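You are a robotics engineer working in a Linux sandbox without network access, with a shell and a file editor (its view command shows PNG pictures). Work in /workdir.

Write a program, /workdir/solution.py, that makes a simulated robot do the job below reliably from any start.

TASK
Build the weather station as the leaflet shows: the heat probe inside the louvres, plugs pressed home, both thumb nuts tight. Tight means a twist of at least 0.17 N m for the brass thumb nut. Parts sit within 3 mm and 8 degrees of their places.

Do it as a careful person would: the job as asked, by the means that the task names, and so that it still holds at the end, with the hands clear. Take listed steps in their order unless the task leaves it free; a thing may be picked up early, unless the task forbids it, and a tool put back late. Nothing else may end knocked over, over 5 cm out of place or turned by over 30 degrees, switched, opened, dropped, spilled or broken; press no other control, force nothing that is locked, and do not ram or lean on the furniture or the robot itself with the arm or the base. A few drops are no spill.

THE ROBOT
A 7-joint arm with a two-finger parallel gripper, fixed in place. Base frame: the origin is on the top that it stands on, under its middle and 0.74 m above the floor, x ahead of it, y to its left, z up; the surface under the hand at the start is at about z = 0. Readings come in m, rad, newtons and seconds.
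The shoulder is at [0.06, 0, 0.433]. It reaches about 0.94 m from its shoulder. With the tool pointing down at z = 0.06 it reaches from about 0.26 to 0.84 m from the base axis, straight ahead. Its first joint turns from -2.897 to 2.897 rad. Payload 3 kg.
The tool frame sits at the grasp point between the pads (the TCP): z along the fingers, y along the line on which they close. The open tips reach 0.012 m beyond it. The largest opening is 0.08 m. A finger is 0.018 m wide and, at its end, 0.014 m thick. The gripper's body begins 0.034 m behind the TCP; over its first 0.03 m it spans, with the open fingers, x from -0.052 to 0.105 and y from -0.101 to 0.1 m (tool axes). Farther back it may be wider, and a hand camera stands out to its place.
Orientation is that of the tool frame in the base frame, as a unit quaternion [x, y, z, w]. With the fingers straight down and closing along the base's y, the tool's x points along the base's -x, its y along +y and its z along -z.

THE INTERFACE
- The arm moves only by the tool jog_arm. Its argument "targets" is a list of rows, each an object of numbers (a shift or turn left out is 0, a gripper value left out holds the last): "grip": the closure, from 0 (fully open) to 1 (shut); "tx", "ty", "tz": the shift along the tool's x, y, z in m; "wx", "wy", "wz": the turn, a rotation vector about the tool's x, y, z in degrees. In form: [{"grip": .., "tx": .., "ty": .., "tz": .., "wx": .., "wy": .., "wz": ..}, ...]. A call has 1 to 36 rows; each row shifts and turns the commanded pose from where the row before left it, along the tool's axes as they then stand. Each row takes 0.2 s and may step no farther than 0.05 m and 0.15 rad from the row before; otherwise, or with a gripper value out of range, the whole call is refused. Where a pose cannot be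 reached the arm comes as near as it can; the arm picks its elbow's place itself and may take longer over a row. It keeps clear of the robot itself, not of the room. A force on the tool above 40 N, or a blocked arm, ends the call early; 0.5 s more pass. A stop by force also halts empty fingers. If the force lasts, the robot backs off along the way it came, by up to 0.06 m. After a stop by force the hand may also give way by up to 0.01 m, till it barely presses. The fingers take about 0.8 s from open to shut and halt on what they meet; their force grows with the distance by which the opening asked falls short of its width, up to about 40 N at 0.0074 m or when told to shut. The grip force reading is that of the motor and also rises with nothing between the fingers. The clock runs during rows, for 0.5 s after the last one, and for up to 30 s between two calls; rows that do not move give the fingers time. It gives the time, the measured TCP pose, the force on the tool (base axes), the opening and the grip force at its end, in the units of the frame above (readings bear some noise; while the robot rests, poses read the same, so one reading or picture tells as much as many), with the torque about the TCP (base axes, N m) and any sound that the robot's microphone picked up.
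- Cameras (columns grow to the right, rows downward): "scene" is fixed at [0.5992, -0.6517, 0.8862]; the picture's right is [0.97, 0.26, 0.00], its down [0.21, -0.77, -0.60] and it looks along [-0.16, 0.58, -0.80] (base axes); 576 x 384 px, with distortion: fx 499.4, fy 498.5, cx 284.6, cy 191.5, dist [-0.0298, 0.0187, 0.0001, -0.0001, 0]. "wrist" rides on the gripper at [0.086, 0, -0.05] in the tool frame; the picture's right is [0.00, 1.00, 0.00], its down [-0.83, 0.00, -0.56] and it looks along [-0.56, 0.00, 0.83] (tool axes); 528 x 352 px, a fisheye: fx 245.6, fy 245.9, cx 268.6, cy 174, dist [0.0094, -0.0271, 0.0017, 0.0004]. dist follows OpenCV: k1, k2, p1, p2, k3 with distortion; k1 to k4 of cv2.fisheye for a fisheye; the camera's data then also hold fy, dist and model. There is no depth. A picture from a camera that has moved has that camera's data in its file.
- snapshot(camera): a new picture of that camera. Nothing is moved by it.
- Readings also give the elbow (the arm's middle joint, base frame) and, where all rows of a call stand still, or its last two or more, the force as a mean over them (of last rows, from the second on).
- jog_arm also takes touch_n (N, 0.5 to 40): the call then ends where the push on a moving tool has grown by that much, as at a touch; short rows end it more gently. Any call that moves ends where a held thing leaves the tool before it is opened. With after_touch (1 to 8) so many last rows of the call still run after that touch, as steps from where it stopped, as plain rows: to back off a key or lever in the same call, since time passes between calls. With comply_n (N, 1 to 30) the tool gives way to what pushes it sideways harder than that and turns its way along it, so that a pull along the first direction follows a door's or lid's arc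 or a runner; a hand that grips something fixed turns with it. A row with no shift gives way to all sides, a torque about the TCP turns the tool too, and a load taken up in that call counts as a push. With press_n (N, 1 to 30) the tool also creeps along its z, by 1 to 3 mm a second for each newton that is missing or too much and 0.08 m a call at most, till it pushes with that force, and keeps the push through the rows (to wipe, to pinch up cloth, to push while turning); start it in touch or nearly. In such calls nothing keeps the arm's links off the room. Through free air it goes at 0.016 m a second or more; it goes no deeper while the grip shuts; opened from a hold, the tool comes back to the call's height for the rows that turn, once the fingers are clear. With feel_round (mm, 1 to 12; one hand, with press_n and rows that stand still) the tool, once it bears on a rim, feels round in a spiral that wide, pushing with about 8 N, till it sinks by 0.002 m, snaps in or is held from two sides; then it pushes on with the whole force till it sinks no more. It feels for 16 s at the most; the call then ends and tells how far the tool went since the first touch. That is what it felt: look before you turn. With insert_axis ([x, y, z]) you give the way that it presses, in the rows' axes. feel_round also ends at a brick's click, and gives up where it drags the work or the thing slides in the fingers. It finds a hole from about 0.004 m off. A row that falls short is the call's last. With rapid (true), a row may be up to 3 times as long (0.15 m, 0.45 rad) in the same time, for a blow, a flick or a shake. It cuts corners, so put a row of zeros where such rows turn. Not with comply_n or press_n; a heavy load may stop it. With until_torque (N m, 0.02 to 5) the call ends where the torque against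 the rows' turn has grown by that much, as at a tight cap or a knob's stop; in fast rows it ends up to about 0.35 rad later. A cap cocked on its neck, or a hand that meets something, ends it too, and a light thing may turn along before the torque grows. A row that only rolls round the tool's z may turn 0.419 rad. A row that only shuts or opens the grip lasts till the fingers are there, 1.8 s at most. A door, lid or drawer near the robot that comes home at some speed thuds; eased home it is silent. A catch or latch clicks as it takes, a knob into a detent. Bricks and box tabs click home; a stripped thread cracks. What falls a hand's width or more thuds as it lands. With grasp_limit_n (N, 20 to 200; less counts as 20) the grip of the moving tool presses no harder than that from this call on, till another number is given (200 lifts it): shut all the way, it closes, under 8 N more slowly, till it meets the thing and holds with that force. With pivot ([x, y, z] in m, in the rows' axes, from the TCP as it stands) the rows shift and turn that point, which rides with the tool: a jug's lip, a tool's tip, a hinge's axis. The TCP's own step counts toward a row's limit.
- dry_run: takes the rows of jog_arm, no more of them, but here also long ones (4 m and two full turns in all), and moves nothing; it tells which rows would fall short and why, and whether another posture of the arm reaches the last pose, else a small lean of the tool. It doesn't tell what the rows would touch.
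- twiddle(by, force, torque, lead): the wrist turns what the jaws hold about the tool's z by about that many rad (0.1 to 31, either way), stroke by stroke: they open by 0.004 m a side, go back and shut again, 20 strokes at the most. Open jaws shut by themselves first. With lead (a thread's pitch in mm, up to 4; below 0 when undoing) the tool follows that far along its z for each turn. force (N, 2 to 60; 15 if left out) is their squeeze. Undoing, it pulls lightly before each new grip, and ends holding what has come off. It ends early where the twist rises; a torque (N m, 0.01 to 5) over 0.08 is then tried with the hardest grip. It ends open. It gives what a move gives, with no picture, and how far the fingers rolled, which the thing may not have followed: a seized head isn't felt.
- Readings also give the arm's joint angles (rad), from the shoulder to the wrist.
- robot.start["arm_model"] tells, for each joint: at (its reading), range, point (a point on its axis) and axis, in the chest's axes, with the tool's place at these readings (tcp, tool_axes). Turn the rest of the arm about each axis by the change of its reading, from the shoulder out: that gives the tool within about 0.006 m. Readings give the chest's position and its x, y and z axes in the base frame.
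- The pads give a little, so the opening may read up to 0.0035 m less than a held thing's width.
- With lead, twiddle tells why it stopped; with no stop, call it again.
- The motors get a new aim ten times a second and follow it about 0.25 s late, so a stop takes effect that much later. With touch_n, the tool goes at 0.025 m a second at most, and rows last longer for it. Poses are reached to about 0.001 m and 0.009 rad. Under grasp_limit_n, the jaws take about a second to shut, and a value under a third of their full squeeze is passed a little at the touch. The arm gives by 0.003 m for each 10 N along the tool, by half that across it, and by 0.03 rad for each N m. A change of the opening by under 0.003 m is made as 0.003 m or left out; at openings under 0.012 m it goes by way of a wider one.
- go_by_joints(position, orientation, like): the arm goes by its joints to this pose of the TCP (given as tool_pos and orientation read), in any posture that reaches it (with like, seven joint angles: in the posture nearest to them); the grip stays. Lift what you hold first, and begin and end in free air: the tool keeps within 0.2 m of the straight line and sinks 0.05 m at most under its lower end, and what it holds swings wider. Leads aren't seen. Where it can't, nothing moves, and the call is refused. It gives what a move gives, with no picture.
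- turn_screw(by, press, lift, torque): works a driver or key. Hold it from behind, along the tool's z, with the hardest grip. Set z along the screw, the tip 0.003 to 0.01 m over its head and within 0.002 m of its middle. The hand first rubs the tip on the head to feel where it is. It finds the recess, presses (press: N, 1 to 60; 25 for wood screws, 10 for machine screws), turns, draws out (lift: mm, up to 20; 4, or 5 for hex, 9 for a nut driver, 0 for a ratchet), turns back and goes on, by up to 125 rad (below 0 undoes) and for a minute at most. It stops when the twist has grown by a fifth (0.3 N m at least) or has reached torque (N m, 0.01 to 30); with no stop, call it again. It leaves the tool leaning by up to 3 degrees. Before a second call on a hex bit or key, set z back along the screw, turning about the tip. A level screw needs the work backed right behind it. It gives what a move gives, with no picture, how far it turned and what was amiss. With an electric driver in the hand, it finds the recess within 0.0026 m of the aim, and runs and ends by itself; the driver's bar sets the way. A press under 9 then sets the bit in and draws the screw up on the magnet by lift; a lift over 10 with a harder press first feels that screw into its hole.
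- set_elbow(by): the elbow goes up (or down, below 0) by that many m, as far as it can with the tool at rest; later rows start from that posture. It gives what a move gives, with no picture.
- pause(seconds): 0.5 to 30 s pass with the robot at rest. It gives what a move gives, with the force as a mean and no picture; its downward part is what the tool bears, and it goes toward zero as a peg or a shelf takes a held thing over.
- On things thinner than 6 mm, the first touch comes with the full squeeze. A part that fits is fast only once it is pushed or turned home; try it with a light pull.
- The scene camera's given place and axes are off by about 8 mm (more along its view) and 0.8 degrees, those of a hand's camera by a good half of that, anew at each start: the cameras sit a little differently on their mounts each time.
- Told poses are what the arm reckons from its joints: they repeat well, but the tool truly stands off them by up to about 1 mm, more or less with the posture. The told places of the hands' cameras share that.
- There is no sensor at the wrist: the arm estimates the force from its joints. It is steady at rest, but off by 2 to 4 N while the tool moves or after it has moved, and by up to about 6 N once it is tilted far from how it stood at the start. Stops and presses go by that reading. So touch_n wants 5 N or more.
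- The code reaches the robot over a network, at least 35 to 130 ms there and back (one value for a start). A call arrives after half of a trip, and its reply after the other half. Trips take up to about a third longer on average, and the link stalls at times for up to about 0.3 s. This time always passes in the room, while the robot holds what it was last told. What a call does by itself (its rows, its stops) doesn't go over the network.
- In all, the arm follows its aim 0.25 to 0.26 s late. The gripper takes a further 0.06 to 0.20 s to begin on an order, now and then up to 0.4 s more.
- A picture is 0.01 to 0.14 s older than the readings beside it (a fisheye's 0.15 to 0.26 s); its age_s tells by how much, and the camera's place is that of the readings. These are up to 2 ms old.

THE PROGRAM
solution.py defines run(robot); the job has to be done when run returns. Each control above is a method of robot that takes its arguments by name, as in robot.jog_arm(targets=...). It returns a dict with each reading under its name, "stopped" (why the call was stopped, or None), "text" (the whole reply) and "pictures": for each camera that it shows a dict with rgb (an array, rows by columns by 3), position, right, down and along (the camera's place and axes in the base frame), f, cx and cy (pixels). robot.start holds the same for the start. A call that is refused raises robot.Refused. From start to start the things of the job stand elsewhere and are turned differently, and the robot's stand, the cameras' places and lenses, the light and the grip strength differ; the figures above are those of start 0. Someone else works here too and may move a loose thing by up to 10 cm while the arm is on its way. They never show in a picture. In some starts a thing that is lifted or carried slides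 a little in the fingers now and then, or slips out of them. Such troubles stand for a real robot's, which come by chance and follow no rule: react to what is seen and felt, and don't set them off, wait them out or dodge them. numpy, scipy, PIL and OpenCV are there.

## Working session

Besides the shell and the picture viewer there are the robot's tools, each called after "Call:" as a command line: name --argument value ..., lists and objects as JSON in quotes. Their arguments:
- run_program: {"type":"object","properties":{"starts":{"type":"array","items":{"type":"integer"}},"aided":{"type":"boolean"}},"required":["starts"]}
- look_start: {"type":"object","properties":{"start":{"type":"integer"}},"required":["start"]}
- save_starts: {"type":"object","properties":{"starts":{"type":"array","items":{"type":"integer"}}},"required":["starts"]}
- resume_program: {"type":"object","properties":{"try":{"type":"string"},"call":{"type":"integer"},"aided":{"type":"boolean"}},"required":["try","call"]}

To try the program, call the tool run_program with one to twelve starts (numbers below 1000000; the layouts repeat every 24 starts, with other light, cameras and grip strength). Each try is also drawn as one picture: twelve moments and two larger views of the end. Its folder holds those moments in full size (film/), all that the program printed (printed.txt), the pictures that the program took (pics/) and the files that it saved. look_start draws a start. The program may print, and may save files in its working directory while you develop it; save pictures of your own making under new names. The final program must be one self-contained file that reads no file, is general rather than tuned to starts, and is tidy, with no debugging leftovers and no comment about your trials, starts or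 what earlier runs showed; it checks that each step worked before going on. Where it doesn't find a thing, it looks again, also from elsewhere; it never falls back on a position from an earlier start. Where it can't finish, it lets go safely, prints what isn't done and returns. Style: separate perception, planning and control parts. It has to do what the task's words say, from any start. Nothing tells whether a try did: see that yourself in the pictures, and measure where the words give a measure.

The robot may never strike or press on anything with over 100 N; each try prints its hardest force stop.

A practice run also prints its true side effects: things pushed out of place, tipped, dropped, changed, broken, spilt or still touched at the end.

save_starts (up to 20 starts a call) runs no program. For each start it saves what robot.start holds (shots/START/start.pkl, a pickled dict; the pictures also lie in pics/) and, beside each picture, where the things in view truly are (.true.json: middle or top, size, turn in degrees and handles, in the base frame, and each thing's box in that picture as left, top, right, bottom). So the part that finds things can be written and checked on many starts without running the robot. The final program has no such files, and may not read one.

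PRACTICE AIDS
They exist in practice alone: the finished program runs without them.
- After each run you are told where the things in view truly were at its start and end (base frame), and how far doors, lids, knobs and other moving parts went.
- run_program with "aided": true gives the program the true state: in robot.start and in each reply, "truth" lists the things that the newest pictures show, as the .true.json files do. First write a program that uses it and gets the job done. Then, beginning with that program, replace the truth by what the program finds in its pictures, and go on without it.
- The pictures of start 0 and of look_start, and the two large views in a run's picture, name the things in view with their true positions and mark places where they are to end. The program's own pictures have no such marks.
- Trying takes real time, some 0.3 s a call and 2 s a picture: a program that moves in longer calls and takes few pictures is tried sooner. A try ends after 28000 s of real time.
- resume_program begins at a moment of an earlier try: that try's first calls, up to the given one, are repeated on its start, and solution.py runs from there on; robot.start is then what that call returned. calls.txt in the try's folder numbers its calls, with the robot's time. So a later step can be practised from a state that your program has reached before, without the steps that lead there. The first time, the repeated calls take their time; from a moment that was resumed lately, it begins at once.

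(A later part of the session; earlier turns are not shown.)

```bash
cd /workdir && cat src/s6*.py
```

```text
# ======================================================================================
# The job
# ======================================================================================

SEARCH_ORDER = (ROOF, LOUVRE, CELL, PROBE, CROSS_ARM, SOLAR, LOGGER, VANE, NUT, CUP_WHEEL, AERIAL, SNIFFER, RADIO)
SURVEY_SPOTS = ((-0.24, 0.085), (0, 0.075), (0.25, 0.1), (0.23, -0.185), (0.03, -0.205), (-0.18, -0.165))
ALL_RESTS = ("upright", "stable", "leaning", "propped")
# For each try at a hole: the push (N) when feeling for it, a turn (degrees) and a shift (mm).
POKES = ((0, 0, 0, 0), (0, 0, 1.1, 0), (0, 0, -0.6, 1), (0, 0, -0.6, -1))
ENTRY_TRIES = ((12, 0, 0, 0), (15, 0, 0, 0), (18, 1, 1, 0.6), (18, -1, -1, 0.6), (18, 0, 0, -1.2))


class Bench:
    """What is known of the work place.  The base may slide, so the built parts' poses are kept in its frame."""

    def __init__(self, mat):
        self.mat, self.base, self.loose, self.built = mat, Thing(BASE, mat.pose @ BASE_ON_MAT), [], {}

    def built_parts(self):
        return [Thing(seat.kind, self.base.pose @ pose) for seat, pose in self.built.items()]

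    def station(self):
        """The base and all that is built on it, as one thing."""
        parts = [Thing(BASE, np.eye(4))] + [Thing(seat.kind, pose) for seat, pose in self.built.items()]
        return Thing(Kind("station", joined(parts)), self.base.pose)

    def around_station(self):
        return [Thing(HOLDERS, self.mat.pose)] + self.loose

    def things(self, *but):
        things = self.built_parts() + [self.base] + self.around_station()
        return [thing for thing in things if thing not in but and thing.kind not in but]

    def furniture(self):
        return [Thing(kind, self.mat.pose) for kind in (LEAFLET, BIN, SHIRT)] + [Thing(STAND, np.eye(4))]

    def room(self, *but):
        return Room(self.mat, self.furniture() + self.things(*but))

    def host_of(self, seat):
        return next(thing for thing in self.things() if thing.kind is seat.host)

    def goals_of(self, seat):
        """The poses in which a part sits as the leaflet shows.  The cell pack's print allows only one."""
        twins = seat.kind.twins[:1] if seat.kind is CELL else seat.kind.twins
        return [seat.pose_on(self.host_of(seat).pose) @ twin for twin in twins]

    def parkings_for(self, part):
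        return [seat for seat in PARKINGS if seat.kind is part.kind and not overlap(part.at(self.goals_of(seat)[0]), self.loose)]

    def add(self, seat, goal):
        if seat.host is HOLDERS:
            self.loose.append(Thing(seat.kind, goal))
        else:
            self.built[seat] = inverse(self.base.pose) @ min(self.goals_of(seat), key=lambda pose: angle_between(pose, goal))

    def at_turn_of(self, seat):
        """The bench as it will be when the steps before this seat's are done."""
        bench, step = Bench(self.mat), SEATS.index(seat)
        bench.base, bench.loose = self.base, [part for part in self.loose if part.kind in [seat.kind for seat in SEATS[step:]]]
        for earlier in SEATS[:step]:
            bench.add(earlier, bench.goals_of(earlier)[0])
        return bench

    def missing(self):
        known = [thing.kind for thing in self.things()]
        return [kind for kind in SEARCH_ORDER for _ in range(sum(seat.kind is kind for seat in SEATS) - known.count(kind))]


class Scout:
    """Takes the hand safely about the bench, and looks at things to keep the knowledge of the bench up to date."""

    def __init__(self, arm):
        self.arm, self.camera, self.kinematics, self.bench = arm, arm.camera, arm.kinematics, None

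    def picture(self):
        arm = self.arm
        return Picture(self.camera, arm.snapshot(), arm.tool, arm.gap, self.bench and self.bench.mat, arm.held)

    def go(self, tool, opening=None):
        """Moves through free air to the pose, if there is a way."""
        arm, room = self.arm, self.bench.room()
        arm.straighten()
        gaps = arm.gap, arm.gap if opening is None else opening
        route = plan_route(arm.tool, tool, arm.joints, gaps, arm.held, room, self.kinematics)
        if not route and self.kinematics.is_cramped(arm.joints):
            escape = plan_escape(arm.tool, arm.joints, arm.gap, arm.held, room, self.kinematics)
            log("escape", bool(escape), arm.joints)  #DEV
            if escape:
                arm.travel(escape, 0.65)
                route = plan_route(arm.tool, tool, arm.joints, gaps, arm.held, room, self.kinematics)
        if route:
            arm.travel(route, 0.4 if len(route) == 2 else 0.65 if arm.held else 1, opening)
        return bool(route)

    def back_out(self, distance=45 * MM):
        """Draws the hand away from what it has been at."""
        arm = self.arm
        way = plan_way_out(arm.tool, arm.gap, arm.held, self.bench.room())
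        if way[2] < 0.999: log("way out", way)  #DEV
        arm.travel([shift(way * distance) @ arm.tool], 0.2)

    def get_clear(self):
        for _ in range(4):
            if self.bench.room().clearance(self.arm.tool, self.arm.gap, self.arm.held) < 10 * MM:
                self.back_out(35 * MM)

    def look(self, target, *views):
        """Pictures of the target from about these sides (swing, dip, distance), as far as they can be taken."""
        pictures = []
        for view in views:
            tools = plan_views(self.camera, target, *view, self.bench.room(), self.kinematics)
            if any(map(self.go, itertools.islice(tools, 6))):
                pictures.append(self.picture())
        return pictures

    def approach(self, tool, way, opening=None):
        """Comes near a pose from this way, and gives the pictures taken en route; none if there is no way in."""
        arm, room = self.arm, self.bench.room()
        views = [shift(way * (75 + more) * MM) @ tool @ shift(-60 * MM, side * MM, 0)
                 for more in (0, 30, 60) for side in (30, -30)]
        views = [view for view in views if room.clearance(view, opening or arm.gap, arm.held) > 12 * MM]
        pictures = [self.picture()] if any(self.go(view, opening) for view in views[:3]) else []
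        if any(self.go(shift(way * back * MM) @ tool, opening) for back in (45, 30)):
            return pictures + [self.picture()]
        return []

    def find_bench(self):
        """Looks down from high up, first at what seems to be the mat and then further around, until the base shows."""
        arm, kinematics, pictures = self.arm, self.kinematics, [self.picture()]
        for bearing in (None, None, None, 0, 0.7, None, 0, -0.7, None):
            mat = find_mat(pictures)
            if mat and bearing is None:
                self.bench = Bench(mat)
                swing = wrap(heading_of(mat.pose) + np.pi / 2 - kinematics.bearing(mat.centre)) / DEG
                pictures += self.look(mat.centre, (swing, 75, 0.42))
            elif bearing is not None:
                over = shift(kinematics.shoulder * [1, 1, 0]) @ turn(Z * bearing) @ shift(0.42, 0, 0.38) @ DOWN
                arm.travel([placed(arm.tool, np.r_[arm.tool[:2, 3], 0.38]), over], 0.6)
                pictures.append(self.picture())
            mat = find_mat(pictures)
            base = mat and find_base(mat, [pictures[-1].renewed(mat)])
            log("base", base and likeness(base, [pictures[-1].renewed(mat)]), base and mmdeg(Bench(mat).base, base))  #DEV
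            if base:
                middle = apply(base.pose @ inverse(BASE_ON_MAT), 0 * X)
                return Bench(mat.at(shift(middle * [1, 1, 0]) @ turn(Z * heading_of(base.pose))))
        raise Setback("the base was not found")

    def tour(self):
        return [picture for spot in SURVEY_SPOTS
                for picture in self.look(apply(self.bench.mat.pose, np.r_[spot, 0]), (0, 80, 0.28))]

    def survey(self):
        """Finds the bench, calibrates the camera on the base and finds the parts."""
        self.bench = bench = self.find_bench()
        pictures = self.look(bench.base.centre, (0, 75, 0.27)) + self.tour()
        pictures += self.look(bench.base.centre - 0.03 * Z, (-70, 56, 0.24), (20, 50, 0.24), (100, 70, 0.24), (170, 56, 0.24))
        base = calibrate(self.camera, bench.base, pictures)
        if not base:
            raise Setback("the base was not seen well enough")
        log("calib", len(pictures), mmdeg(self.camera.told_mount, self.camera.mount), mmdeg(bench.base, base))  #DEV
        bench.base = base.at(shift(base.pose[:3, 3]) @ turn(Z * heading_of(base.pose)))
        bench.mat = bench.mat.at(bench.base.pose @ inverse(BASE_ON_MAT))
        pictures = [picture.renewed(bench.mat) for picture in pictures]
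        balance_colours(pictures[0])
        self.take_stock(pictures)

    def ballot(self, pictures, frame, half_size, **heights):
        ballot = Ballot(pictures, frame, half_size, **heights)
        for thing in self.bench.things() + self.bench.furniture():
            ballot.strike_out(thing)
        return ballot

    def take_stock(self, pictures):
        """Finds all loose parts anew in pictures of the whole bench, and looks closer for those that are unclear."""
        bench, hints = self.bench, {}
        bench.loose = []
        ballot = self.ballot(pictures, bench.mat.pose @ shift(0, -0.07, 0), (0.48, 0.37))
        for least in (SURE, BELIEVABLE):
            for kind in bench.missing():
                score, thing = find(kind, ballot, bench.things())
                if score < 0.72: log("find", least, kind.name, score, thing and vs_truth(thing))  #DEV
                hints[kind] = thing or bench.base
                if score > least:
                    bench.loose.append(thing)
                    ballot.strike_out(thing)
        for kind in bench.missing():
            self.hunt(kind, hints[kind].centre)

    def search(self, kind, place, distance, reach):
        """The merit and the best match of a part that lies in any way within this reach of a place, also on things."""
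        bench = self.bench
        pictures = self.look(place, (-50, 62, distance), (5, 90, distance), (60, 62, distance))
        frame, floors, finds = placed(bench.mat.pose, place * [1, 1, 0]), [0], [(0, None)]
        screen = [part for part in bench.built_parts() if part.kind in (LOUVRE, ROOF)]
        if screen and norm((screen[-1].centre - place)[:2]) < reach:
            floors.append(screen[-1].pose[2, 3] + 15 * MM - MAT_TOP)
        for floor in floors if pictures else ():
            ballot = self.ballot(pictures, frame, [reach + kind.shape.radius] * 2, lifts=4, floor=floor)
            finds.append(find(kind, ballot, bench.things(), ALL_RESTS))
        best = max(finds, key=lambda entry: entry[0]); log("search", kind.name, place, distance, best[0], best[1] and best[1].centre, best[1] and vs_truth(best[1])); show("search", best[1], pictures, bench.things(), Thing(kind, shift(place)))  #DEV
        return max(finds, key=lambda entry: entry[0])

    def hunt(self, kind, place):
        """Looks for a missing part around this place and then all over the table, and looks closely at each likely find."""
        spots = apply(self.bench.mat.pose, [(x, y, 0) for x in (-0.4, -0.14, 0.12, 0.38) for y in (-0.36, -0.11, 0.14)])
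        spots, finds, inspected = spots[spots[:, 0] > 0.2], [(BELIEVABLE, None)], []
        for spot in [place * [1, 1, 0]] + sorted(spots, key=lambda spot: norm(spot - place)):
            score, thing = self.search(kind, spot, 0.26, 0.17)
            if score > BELIEVABLE or (score > 0.3 and all(norm(thing.centre - other) > 15 * MM for other in inspected)):
                inspected.append(thing.centre)
                finds.append(self.search(kind, thing.centre, 0.13 + kind.shape.radius, 0.04))
                if finds[-1][0] > np.clip(2 * BELIEVABLE + 0.08 - score, BELIEVABLE, SURE):
                    break
        thing = max(finds, key=lambda entry: entry[0])[1]
        if thing:
            self.bench.loose.append(thing)

    def inspect_panel(self, panel):
        """Looks under a lying solar panel from low angles, since its face hides the post from above."""
        pictures = self.look(panel.centre, (-80, 42, 0.18), (0, 42, 0.18), (80, 42, 0.18))
        score, seen = refine(panel, pictures, self.bench.things(panel)) if pictures else (0, None)
        log("panel", score, seen and mmdeg(panel, seen))  #DEV
        if score > BELIEVABLE:
            panel.pose = seen.pose

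    def track_station(self, pictures, roam=0):
        seen = pictures and follow_station(self.bench.station(), pictures, self.bench.around_station(), roam)
        if seen:
            self.bench.base = self.bench.base.at(seen.pose)
        return bool(seen)

    def find_station(self):
        """Looks at the station from a distance, in case it has been moved."""
        pictures = self.look(self.bench.base.centre, (0, 85, 0.3), (-50, 60, 0.27), (50, 60, 0.27))
        if not any(self.track_station(pictures, roam) for roam in (8, 25, 60)):
            raise Setback("the station was not found")

    def locate_seat(self, seat, goal, pictures):
        """Corrects a goal pose by close pictures of the station and of the part that bears the seat."""
        bench = self.bench
        on_host = inverse(bench.host_of(seat).pose) @ goal
        if seat.host is not HOLDERS and not (self.track_station(pictures) or self.track_station(pictures, 6)):
            raise Setback("the station is not where it was")
        host = bench.host_of(seat)
        if seat.host is not BASE:
            host = measure_host(host, pictures, bench.things(seat.host))
            log("host", likeness(host, pictures, bench.things(seat.host))[0], mmdeg(bench.host_of(seat), host))  #DEV
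        show("host", Thing(seat.kind, host.pose @ on_host), pictures, bench.things(seat.host), host)  #DEV
        return host.pose @ Thing(seat.kind, seat.pose_on(np.eye(4))).twin_near(on_host)

    def locate_held(self, pictures):
        """Corrects the held part's pose in the hand, and tells whether it showed there."""
        score, held = measure_held(self.arm.held, pictures, self.arm.gap)
        if score > 0.25:
            self.arm.held = held
        return score > 0.25

    def locate_nut(self, seat, views):
        """The nut that was put on last, as seen from these tool poses, or None.  The station is found anew without it."""
        bench, pictures = self.bench, [self.picture() for view in views if self.go(view, NUT_GAP)]
        if not pictures:
            raise Setback("there is no way to the nut")
        for roam in (0, 8):
            if roam:
                pictures += self.look(bench.built_parts()[-1].centre, (-45, 55, 0.18), (45, 55, 0.18))
            known = bench.built.pop(seat)
            self.track_station(pictures, roam)
            nut = measure_nut(Thing(NUT, seat.pose_on(bench.base.pose)), pictures, bench.things())
            bench.built[seat] = inverse(bench.base.pose) @ nut.pose if nut else known
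            if nut:
                return nut
        return None
< truncated lines 276-325 >
...m's way by the time of its step."""
        later = self.bench.at_turn_of(seat)
        for part in later.loose:
            if part.kind is seat.kind and self.kinematics.distance(part.centre) > 0.65:
                if sum(take.cost < 3.5 for take in plan_takes(part, later.room(part), self.kinematics)) < 8:
                    self.take(plan_tumbles(plan_takes(part, self.bench.room(part), self.kinematics)))
        if self.arm.held:
            self.set_down()

    def fetch(self, seat):
        """Takes a part for the seat.  If none lies so that it can be put there, it or a neighbour is laid out anew first."""
        bench, kinematics = self.bench, self.kinematics
        if all(part.kind is not seat.kind for part in bench.loose):
            self.scout.hunt(seat.kind, self.arm.tool[:3, 3])
        parts = [part for part in bench.loose if part.kind is seat.kind]
        if not parts:
            raise Setback("it was not found")
        if seat.kind is SOLAR and tilt_of(parts[0].pose) > 8 * DEG:
            self.scout.inspect_panel(parts[0])
        options = []
        for part in sorted(parts, key=lambda part: abs(kinematics.distance(part.centre) - 0.45)):
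            if any(take.cost < 2.2 for take in options):
                break
            part.pose, room = part.levelled().pose, bench.room(part)
            takes = plan_takes(part, room, kinematics)
            options += plan_transfers(takes, seat, bench.goals_of(seat), room, kinematics)
            if min((take.cost for take in options), default=np.inf) > 4.5:
                detours = plan_tumbles(takes or plan_takes(part, room, kinematics, rough=True))
                for parking in bench.parkings_for(part):
                    detours += plan_transfers(takes, parking, bench.goals_of(parking)[::3], room, kinematics)
                extra = 0.7 * len(self.tried_grips) + least_transfer_cost(seat, bench.goals_of(seat), room, kinematics)
                options += [replace(take, cost=take.cost + extra) for take in detours]
        for neighbour in sorted(bench.loose, key=lambda other: norm(other.centre - parts[0].centre))[1:4]:
            if not options and plan_takes(parts[0], bench.room(parts[0], neighbour), kinematics, rough=True):
                options = plan_tumbles(plan_takes(neighbour, bench.room(neighbour), kinematics))
        log("plan", len(options))  #DEV
        bound_for = self.take(options).seat
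        if bound_for is not seat:
            if bound_for:
                self.put(bound_for)
            else:
                self.set_down()
            raise Setback("it lay awkwardly")

    def take(self, takes):
        """Takes a part in the best of these ways that is unlike those tried before."""
        def cost(take):
            return take.cost + sum(norm(take.tool[:3, 3] - tool[:3, 3]) < 3 * MM and angle_between(take.tool, tool) < 0.45
                                   for tool in self.tried_grips)

        arm, scout, bench, pictures = self.arm, self.scout, self.bench, []
        for _ in range(min(len(takes), 6)):
            take = min(takes, key=cost)
            pictures = scout.approach(take.tool, -take.tool[:3, 2], take.opening)
            if pictures:
                break
            self.tried_grips.append(take.tool)
        if not pictures:
            raise Setback("there is no way to it")
        log("take", describe(take))  #DEV
        part = take.part
        self.confirm(part, pictures)
        if bench.room(part).crowding(take.tool, take.opening, -take.tool[:3, 2], -MM) == np.inf:
            raise Setback("there is no room for the hand")
        self.tried_grips.append(take.tool)
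        if not (arm.creep(take.tool @ shift(0, 0, -28 * MM), 5 * MM) and arm.creep(take.tool)):
            if norm(arm.tool[:3, 3] - take.tool[:3, 3]) > 3 * MM:
                raise Setback("the hand touched something")
            arm.glide(shift(Z * MM) @ arm.tool)
        self.confirm(part, pictures + [scout.picture()])
        arm.settle(placed(arm.aim, np.r_[take.tool[:2, 3], max(take.tool[2, 3], arm.tool[2, 3] - 0.5 * MM)]))
        held = centred(part.at(inverse(arm.tool) @ part.pose), take.grasp)
        arm.set_gap(0)
        log("shut", arm.gap / MM)  #DEV
        if not (3 * MM if take.grasp.rough else take.grasp.width - 4 * MM) < arm.gap < take.grasp.width + 2 * MM:
            arm.let_go(take.opening)
            raise Setback("the grip missed")
        bench.loose.remove(part)
        arm.held = held
        lifted = shift(Z * 15 * MM) @ arm.tool
        arm.travel([lifted, shift(20 * MM * plan_way_out(lifted, arm.gap, held, bench.room())) @ lifted], 0.15)
        if not (take.grasp.rough or scout.locate_held([scout.picture()])):
            self.set_down()
            raise Setback("it lay wrongly in the fingers")
        return take

    def confirm(self, part, pictures):
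        """Corrects a loose part's pose by close pictures.  It is a setback if that upsets the plan."""
        others = self.bench.things(part)
        score, seen = refine(part, pictures, others)
        log("seen", score, likeness(seen, pictures[-1:], others)[0], mmdeg(part, seen), vs_truth(seen)); show("AB", seen, pictures, others)  #DEV
        if score < 0.45 or likeness(seen, pictures[-1:], others)[0] < 0.2:
            self.bench.loose.remove(part)
            self.scout.get_clear()
            self.scout.hunt(part.kind, part.centre)
            raise Setback("it was not where it had been")
        before, part.pose = part.pose, seen.twin_near(part.pose)
        if part.kind is CELL:
            part.pose = read_print(part, pictures).pose
        if angle_between(before, part.pose) > 15 * DEG or norm(part.centre - part.at(before).centre) > 10 * MM:
            raise Setback("it lay otherwise than it had seemed")

    def set_down(self):
        """Lays the held part on a free spot, and looks how it has come to lie."""
        arm, scout, gap = self.arm, self.scout, self.arm.gap + RELEASE
        tool = next((tool for tool in plan_set_downs(arm.held, gap, self.bench.room(), self.kinematics)
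                     if scout.go(shift(Z * 35 * MM) @ tool)), None)
        if tool is None:
            raise Setback("there is no place to lay it")
        arm.creep(tool)
        part = arm.held.at(arm.tool @ arm.held.pose)
        log("set down", tilt_of(part.pose) / DEG, height_over_ground(part, self.bench.mat) / MM, lean_of(tool) / DEG)  #DEV
        self.bench.loose.append(part)
        arm.let_go(gap)
        scout.back_out(60 * MM)
        self.bench.loose.remove(part)
        scout.hunt(part.kind, part.centre)

    def choose_goal(self, seat, goals):
        """The goal pose that suits the present grip best.  If none does, the part is laid down to be taken anew."""
        pairs = [(goal @ inverse(self.arm.held.pose), self.arm.gap + RELEASE) for goal in goals]
        costs = seating_costs(seat, pairs, self.bench.room(), self.kinematics, -1.5 * MM)
        if costs.min() == np.inf:
            self.scout.get_clear()
            self.set_down()
            raise Setback("it could not be put in as it was held")
        return goals[costs.argmin()]

    def enter(self, seat):
        """Brings the held part into its socket or onto its rods, and gives its goal pose.

        Where it lands on the rim it feels for the hole.  If that fails, it is lifted, measured anew and moved a little.
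        A round plug swivels in the pads all too easily, so it first only pokes, and its pin's taper leads it in.
        """
        def tool_at(height, twist=0, x=0, y=0):
            return shift(x * MM, y * MM, height) @ goal @ turn(Z * twist * DEG) @ inverse(arm.held.pose)

        def is_in():
            pose = inverse(goal) @ arm.tool @ arm.held.pose
            log("poke", pose[:3, 3] / MM, tilt_of(pose) / DEG)  #DEV
            in_line = norm(pose[:2, 3]) < (5 if seat.host is BASE else 7) * MM and tilt_of(pose) < 12 * DEG
            return arm.snaps > snaps or (in_line and pose[2, 3] < max(entry - 4 * MM, 3.6 * MM))

        arm, scout, entry, snaps = self.arm, self.scout, seat.entry * MM, self.arm.snaps
        goal = self.choose_goal(seat, self.bench.goals_of(seat))
        pictures = scout.approach(tool_at(entry), Z)
        if not pictures:
            self.set_down()
            raise Setback("there was no way to its place")
        scout.locate_held(pictures)
        goal = self.choose_goal(seat, [scout.locate_seat(seat, goal, pictures)])
        for force, *nudge in (POKES if seat.plug and seat.kind.is_round else ()) + ENTRY_TRIES:
            arm.travel([tool_at(entry + 12 * MM)], 0.2)
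            pictures.append(scout.picture())
            scout.locate_held(pictures[-1:])
            goal = self.choose_goal(seat, [scout.locate_seat(seat, goal, pictures)])
            lowest, step, pictures = -2 * MM, 1.2 * MM, []
            if seat.kind is LOUVRE:
                lowest, step = self.bench.room().shortfall(tool_at(0), arm.gap + RELEASE, entry), 4 * MM
            arm.sink_to(tool_at(entry + 3 * MM, *nudge))
            arm.creep(tool_at(entry - (8 if entry > 20 * MM else 5) * MM, *nudge), MM)
            if not force and not is_in() and arm.tool[2, 3] < tool_at(entry)[2, 3]:
                arm.push(WEDGE_PUSH, tool_at(entry - 5 * MM)[2, 3])
            if force and not is_in() and seat.kind is not LOUVRE:
                log("feel")  #DEV
                arm.feel_for_hole(force)
                if arm.snaps == snaps:
                    picture = scout.picture()
                    scout.locate_held([picture])
                    with suppress(Setback):
                        goal = scout.locate_seat(seat, goal, [picture])
            if is_in():
                if arm.snaps == snaps:
                    arm.creep(placed(arm.tool, np.r_[arm.tool[:2, 3], tool_at(lowest)[2, 3]]), step)
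                is_in()  #DEV
                return goal
            arm.glide(shift(Z * 10 * MM) @ arm.tool)
        raise Setback("it did not go in")

    def put(self, seat):
        """Puts the held part in its seat, presses it home and lets go."""
        arm, snaps = self.arm, self.arm.snaps
        goal = self.enter(seat)
        if seat.kind not in (LOUVRE, NUT) and arm.snaps == snaps:
            arm.push(PLUG_PUSH if seat.plug else SEATING_PUSH, (goal @ inverse(arm.held.pose))[2, 3] - 5 * MM)
        self.bench.add(seat, goal)
        arm.let_go(arm.gap + RELEASE)
        self.scout.back_out()

    def press_home(self, part):
        """Presses on a plug's top with the shut fingers, for when it has slid in the grip instead of snapping in."""
        arm = self.arm
        for tool in plan_presses(part, self.bench.room(part.kind), self.kinematics)[:6]:
            if self.scout.go(shift(Z * 25 * MM) @ tool, 0):
                if not arm.creep(shift(-Z * 3 * MM) @ tool, 1.5 * MM):
                    arm.push(PLUG_PUSH, tool[2, 3] - 5 * MM)
                return self.scout.back_out()

    def mount(self, seat, snaps):
        """Gets a part into its seat.  A plug is home once the count of snaps has risen; other parts are looked at."""
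        arm, scout, bench = self.arm, self.scout, self.bench
        if arm.held and arm.held.kind is not seat.kind:
            self.set_down()
        if seat not in bench.built:
            if not arm.held:
                self.fetch(seat)
            provoke(self, seat)  #DEV
            self.put(seat)
        if seat.plug and arm.snaps == snaps:
            self.press_home(bench.built_parts()[-1])
        if seat.plug and OPT.get("check"): scout.is_seated(seat, [scout.picture()])  #DEV
        if seat.kind is NUT:
            seated = self.tighten(seat)
        else:
            seated = arm.snaps > snaps if seat.plug else scout.is_seated(seat, [scout.picture()])
        if not seated:
            bench.loose.append(Thing(seat.kind, bench.base.pose @ bench.built.pop(seat)))
            raise Setback("it did not sit right")

    def tighten(self, seat):
        """Runs a nut down its rod by strokes until it sits on the roof and takes the twist; False if it is not there."""
        def grip(heading, lift=0):
            return seat.pose_on(bench.base.pose) @ shift(Z * (FINGERTIP + 6 * MM + lift)) @ turn(Z * heading) @ DOWN

        arm, scout, bench, twists = self.arm, self.scout, self.bench, []
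        sweeps = np.array([[0], [np.pi]]) + [-NUT_SWEEP / 2, NUT_SWEEP / 2]
        strains = self.kinematics.strains([grip(heading) for heading in sweeps.ravel()], bench.room())
        sweep = sweeps[strains.reshape(2, 2).max(1).argmin()]
        for _ in range(9):
            nut = scout.locate_nut(seat, [grip(heading, 25 * MM) for heading in sweep])
            height = bench.built[seat][2, 3] - seat.at[2] * MM
            if not nut or (height < 2 * MM and is_tight(twists)):
                return bool(nut)
            strokes = min(int((height - 0.6 * MM) / THREAD_LEAD / NUT_SWEEP) // 3 * 3, 15)
            lift = np.clip(height - strokes * NUT_SWEEP * THREAD_LEAD, 0, 3 * MM) * (strokes > 0)
            start = placed(grip(sweep[1]), np.r_[nut.pose[:2, 3], grip(0, lift)[2, 3]])
            if not scout.go(shift(Z * 20 * MM) @ start, NUT_GAP):
                raise Setback("there is no way to the nut")
            arm.travel([start], 0.12)
            for number in range(strokes // 3 if strokes > 0 else 7):
                if number:
                    arm.wind_back(start)
                if strokes > 0:
                    arm.spin_nut(3)
                else:
                    twists.append(arm.twist_nut(TWIST_LIMITS[bool(twists) and twists[-1] > TIGHT]))
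                if is_tight(twists):
                    break
            arm.travel([shift(Z * 25 * MM) @ arm.tool], 0.2)
        raise Setback("the nut did not get tight")

    def build(self):
        if not restore(self):  #DEV
            self.insist(self.scout.survey)
        for seat in SEATS:
            if seat in self.bench.built: continue  #DEV
            checkpoint(self, seat)  #DEV
            self.tried_grips = []
            for late_seat in SEATS[-2:] if seat.kind is ROOF else ():
                with suppress(Setback):
                    self.insist(self.bring_near, late_seat, attempts=5)
            self.insist(self.mount, seat, self.arm.snaps)
            self.done.append(seat)

    def withdraw(self):
        """Lays down what is still held and takes the hand up and away."""
        self.scout.get_clear()
        if self.arm.held:
            self.set_down()
        self.scout.look(self.bench.base.centre, (0, 60, 0.36))


def run(robot):
    builder = Builder(robot)
    try:
        builder.build()
    except Setback as setback:
        print(f"Stopped, because {setback}.")
    if builder.bench:
        with suppress(Setback):
            builder.insist(builder.withdraw)
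    undone = [seat.kind.name for seat in SEATS if seat not in builder.done]
    print("Not done: " + ", ".join(undone) + "." if undone else "The weather station is built.")
```

```bash
cd /workdir && sed -n 268,330p src/s6_job.py; cat t50.py t52.py; cat l.sh
```

```text
                pictures += self.look(bench.built_parts()[-1].centre, (-45, 55, 0.18), (45, 55, 0.18))
            known = bench.built.pop(seat)
            self.track_station(pictures, roam)
            nut = measure_nut(Thing(NUT, seat.pose_on(bench.base.pose)), pictures, bench.things())
            bench.built[seat] = inverse(bench.base.pose) @ nut.pose if nut else known
            if nut:
                return nut
        return None

    def is_seated(self, seat, pictures):
        """Whether a part that was let go shows in its seat; in doubt it is looked at from the sides."""
        bench = self.bench
        for views in ((), ((-45, 50, 0.19), (45, 50, 0.19))):
            pictures = pictures + self.look(bench.built_parts()[-1].centre, *views)
            self.track_station(pictures)
            part, others = bench.built_parts()[-1], bench.built_parts()[:-1] + [bench.base]
            seen = fit(part, pictures, doubt(0.7, 0.7) if views else doubt(0.4, 0.4), others, (3, 2))
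            score = likeness(seen, pictures, others)[0]
            log("after", score, mmdeg(part, seen), vs_truth(part)); show("after", seen, pictures, others)  #DEV
            if score > (0.33 if views else 0.45) and norm(seen.centre - part.centre) < 3 * MM:
                return True
        return False


class Builder:
    """Carries out the leaflet's steps, checks each one and tries again after setbacks."""

    def __init__(self, robot):
        self.arm = Arm(robot)
        self.scout, self.kinematics = Scout(self.arm), self.arm.kinematics
        self.tried_grips, self.done = [], []

    @property
    def bench(self):
        return self.scout.bench

    def insist(self, step, *arguments, attempts=18):
        """Runs a step until it ends without a setback."""
        for attempt in range(attempts):
            try:
                if attempt and self.bench:
                    self.recover(attempt)
                return step(*arguments)
            except Setback as setback:
                log("SETBACK", setback)  #DEV
                if attempt == attempts - 1:
                    raise setback

    def recover(self, setbacks):
        """Gets the hand clear; when setbacks pile up, it also checks that things are where they are thought to be."""
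        self.scout.get_clear()
        if setbacks % 2 == 0 and (self.bench.loose or self.bench.built):
            self.scout.find_station()
            if setbacks % 6 == 0 and not self.arm.held:
                self.scout.take_stock(self.scout.tour())

    def bring_near(self, seat):
        """Moves a far part to a handy spot if the station will stand in the arm's way by the time of its step."""
        later = self.bench.at_turn_of(seat)
        for part in later.loose:
            if part.kind is seat.kind and self.kinematics.distance(part.centre) > 0.65:
                if sum(take.cost < 3.5 for take in plan_takes(part, later.room(part), self.kinematics)) < 8:
                    self.take(plan_tumbles(plan_takes(part, self.bench.room(part), self.kinematics)))
from dv import *
R=Run(int(sys.argv[1]),int(sys.argv[2])); a,b=int(sys.argv[3]),int(sys.argv[4])
for i in range(a,b):
    n,k,r=R.calls[i][:3]
    if n=='jog_arm' and ('press_n' in k or i and 'press_n' in R.calls[i-1][1] or 'press_n' in R.calls[i+1][1]):
        T=toolof(r); print(i+1,len(k['targets']),{x:v for x,v in k.items() if x!='targets'},'t',round(r['time_s'],1),(T[:3,3]*1000).round(1),round(split_turn(T)[0]/DEG),'F',np.round(r['ft_force'],0),'M',np.round(r['moment'],2),'gap',round(r['finger_gap']*1000,1),(r['stopped'] or '')[10:130])
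from dv import *
# last strokes of each nut: heading at end, dz, Mz before/after/released
for n,s in [(19,100),(19,104),(19,105),(19,115),(19,120),(18,2),(18,19),(18,23)]:
    R=Run(n,s); out=[]; last=0
    for i,(nm,k,r) in enumerate(c[:3] for c in R.calls):
        if nm=='jog_arm' and 'until_torque' in k:
            if i-last>25: out.append([])
            last=i
            p=R.reading(i); q=R.calls[i+1][2]
            da=wrap(split_turn(toolof(p))[0]-split_turn(toolof(r))[0])/DEG
            out[-1].append(f"{da:.0f}{'!' if r['stopped'] else ''}[{k['until_torque']}] z{(r['tool_pos'][2]-p['tool_pos'][2])*1000:.1f} m{r['moment'][2]-p['moment'][2]:.2f}/{r['moment'][2]-q['moment'][2]:.2f}")
    print(n,s,'grip',round(max(c[2].get('gripper_force',0) for c in R.calls)))
    for o in out: print('   ',' | '.join(o[-6:]))
#!/bin/bash
python /workdir/lg.py "$@" | sed -E 's/ (h|b|host)0\.[4-9][0-9]//g; s/ -?[0-9]\.[0-9]\/[0-9]+//g; s/ seen[0-9.]+\/0\.[5-9][0-9]//g'
```

```bash
cd /workdir && sed -i 's/for n,s in \[.*\]:/for n,s in [(20,124),(20,125),(20,127),(20,137),(20,145),(19,104),(19,105),(19,115),(19,120)]:/; s/o\[-6:\]/o[-9:]/' t52.py && python t52.py; ls runs/ runs/020* | head -50
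```

```text
20 124 grip 37
    12![0.3] z-0.9 m0.04/-0.05 | 16![0.42] z-1.1 m-0.18/0.02 | 83[0.42] z0.5 m0.25/0.23
    48![0.3] z-2.9 m-0.06/-0.12 | 27![0.42] z-1.7 m-0.01/-0.10 | 75![0.42] z-3.9 m0.06/-0.04
20 125 grip 36
    84[0.3] z-0.4 m-0.23/0.01 | 84[0.3] z-0.3 m-0.15/-0.01 | 84[0.3] z-0.4 m0.18/0.01 | 84[0.3] z-0.5 m0.02/-0.01 | 57![0.3] z-0.4 m0.05/-0.01 | 84[0.42] z-2.7 m0.03/0.16 | 5![0.3] z-0.3 m-0.02/-0.11
    84[0.3] z-0.2 m0.01/-0.03 | 84[0.3] z-0.3 m0.01/0.16 | 18![0.3] z-1.0 m0.03/-0.06 | 84[0.42] z-3.0 m0.36/0.32 | 83[0.42] z-2.7 m0.25/0.32
20 127 grip 34
    3![0.3] z-0.3 m0.02/-0.10 | 84[0.42] z-3.8 m-0.02/0.21 | 8![0.42] z-0.5 m0.13/-0.01
    21![0.3] z-1.4 m-0.04/-0.09 | 45![0.42] z-2.6 m0.23/0.09 | 84[0.42] z-3.6 m0.04/0.21
20 137 grip 37
    84[0.3] z-0.5 m0.00/-0.02 | 82![0.3] z-0.3 m-0.04/-0.06 | 84[0.42] z-4.2 m0.14/0.19 | 84[0.42] z-2.6 m0.22/0.17
    83[0.3] z-0.2 m0.01/-0.02 | 84[0.3] z-0.4 m0.08/0.05 | 15![0.3] z-0.5 m0.09/-0.07 | 49![0.42] z-2.9 m0.11/-0.05 | 54![0.42] z-3.9 m0.08/0.02
20 145 grip 33
    84[0.3] z-0.3 m0.16/0.05 | 36![0.3] z-0.2 m0.27/0.00 | 84[0.42] z-2.2 m0.21/0.12 | 23![0.3] z-1.5 m-0.08/-0.17
    5![0.3] z-0.8 m-0.14/-0.15 | 84[0.42] z-2.6 m0.15/0.18 | 84[0.42] z-3.2 m0.12/0.11
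19 104 grip 42
    84[0.3] z-0.4 m0.10/-0.06 | 84[0.3] z-0.3 m-0.01/-0.01 | 84[0.3] z-0.4 m0.02/-0.01 | 84[0.3] z-0.3 m0.03/0.13 | 16![0.3] z-0.1 m-0.29/-0.19 | 43![0.42] z-2.0 m0.14/-0.07 | 7![0.42] z-0.5 m-0.06/-0.07
    84[0.3] z-0.3 m0.06/-0.03 | 84[0.3] z-0.6 m0.05/0.02 | 84[0.3] z-0.4 m-0.04/-0.02 | 56![0.3] z-0.4 m0.15/0.06 | 60![0.42] z-1.0 m-0.09/-0.15 | 15![0.42] z-0.5 m-0.15/-0.20
19 105 grip 34
    3![0.3] z-0.2 m-0.02/0.04 | 84[0.42] z-2.5 m0.23/0.18 | 49![0.3] z-2.2 m-0.20/-0.12 | 84[0.42] z-3.0 m0.17/0.15 | 3![0.3] z-0.6 m0.09/-0.01
    23![0.3] z-1.7 m0.25/0.00 | 84[0.42] z-3.4 m0.23/0.14 | 7![0.3] z-0.2 m0.08/0.05 | 74![0.42] z-3.2 m-0.07/-0.13 | 84[0.42] z-2.7 m0.08/0.16
19 115 grip 37
    84[0.3] z-0.3 m-0.08/-0.01 | 84[0.3] z-0.4 m0.14/-0.02 | 84[0.3] z-0.4 m0.02/-0.02 | 83[0.3] z-0.4 m0.04/0.06 | 47![0.3] z-1.2 m-0.09/-0.06 | 84[0.42] z-4.1 m0.12/0.07 | 32![0.3] z-2.1 m-0.18/-0.09
    52![0.3] z-2.4 m-0.15/0.04 | 84[0.42] z-2.8 m0.23/0.20 | 52![0.42] z-2.6 m0.06/-0.04
19 120 grip 40
    84[0.3] z-0.4 m0.09/0.01 | 84[0.3] z-0.6 m-0.09/0.01 | 84[0.3] z-0.3 m0.02/-0.03 | 84[0.3] z-0.5 m0.00/0.00 | 84[0.3] z-0.3 m0.14/0.02 | 84[0.3] z-0.2 m0.15/0.11 | 28![0.3] z-0.9 m-0.05/-0.07 | 83[0.42] z-3.1 m0.19/0.13 | 4![0.3] z-0.5 m0.16/0.00
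    84[0.3] z-0.6 m0.27/0.04 | 84[0.3] z-0.5 m-0.10/-0.02 | 84[0.3] z-0.4 m0.06/-0.02 | 84[0.3] z-0.4 m0.05/-0.03 | 84[0.3] z-0.4 m-0.17/0.00 | 84[0.3] z-0.7 m0.09/0.03 | 20![0.3] z-0.3 m-0.08/-0.17 | 46![0.42] z-2.4 m0.11/-0.03 | 46![0.42] z-2.6 m0.11/0.01
runs/:
003_start25
004_start22
005_start22
006_start31
008_start42
009_start42
010_start0
010_start1
010_start2
010_start3
011_start0
011_start1
011_start2
011_start3
012_start0
012_start1
012_start2
012_start4
012_start5
012_start7
013_start10
013_start17
013_start19
013_start21
013_start22
013_start23
013_start3
013_start6
013_start9
014_start1
014_start2
014_start4
014_start7
015_start1
015_start2
015_start4
015_start7
016_start2
017_start0
017_start17
017_start19
017_start22
017_start23
017_start3
017_start4
017_start5
018_start1
018_start17
018_start19
```

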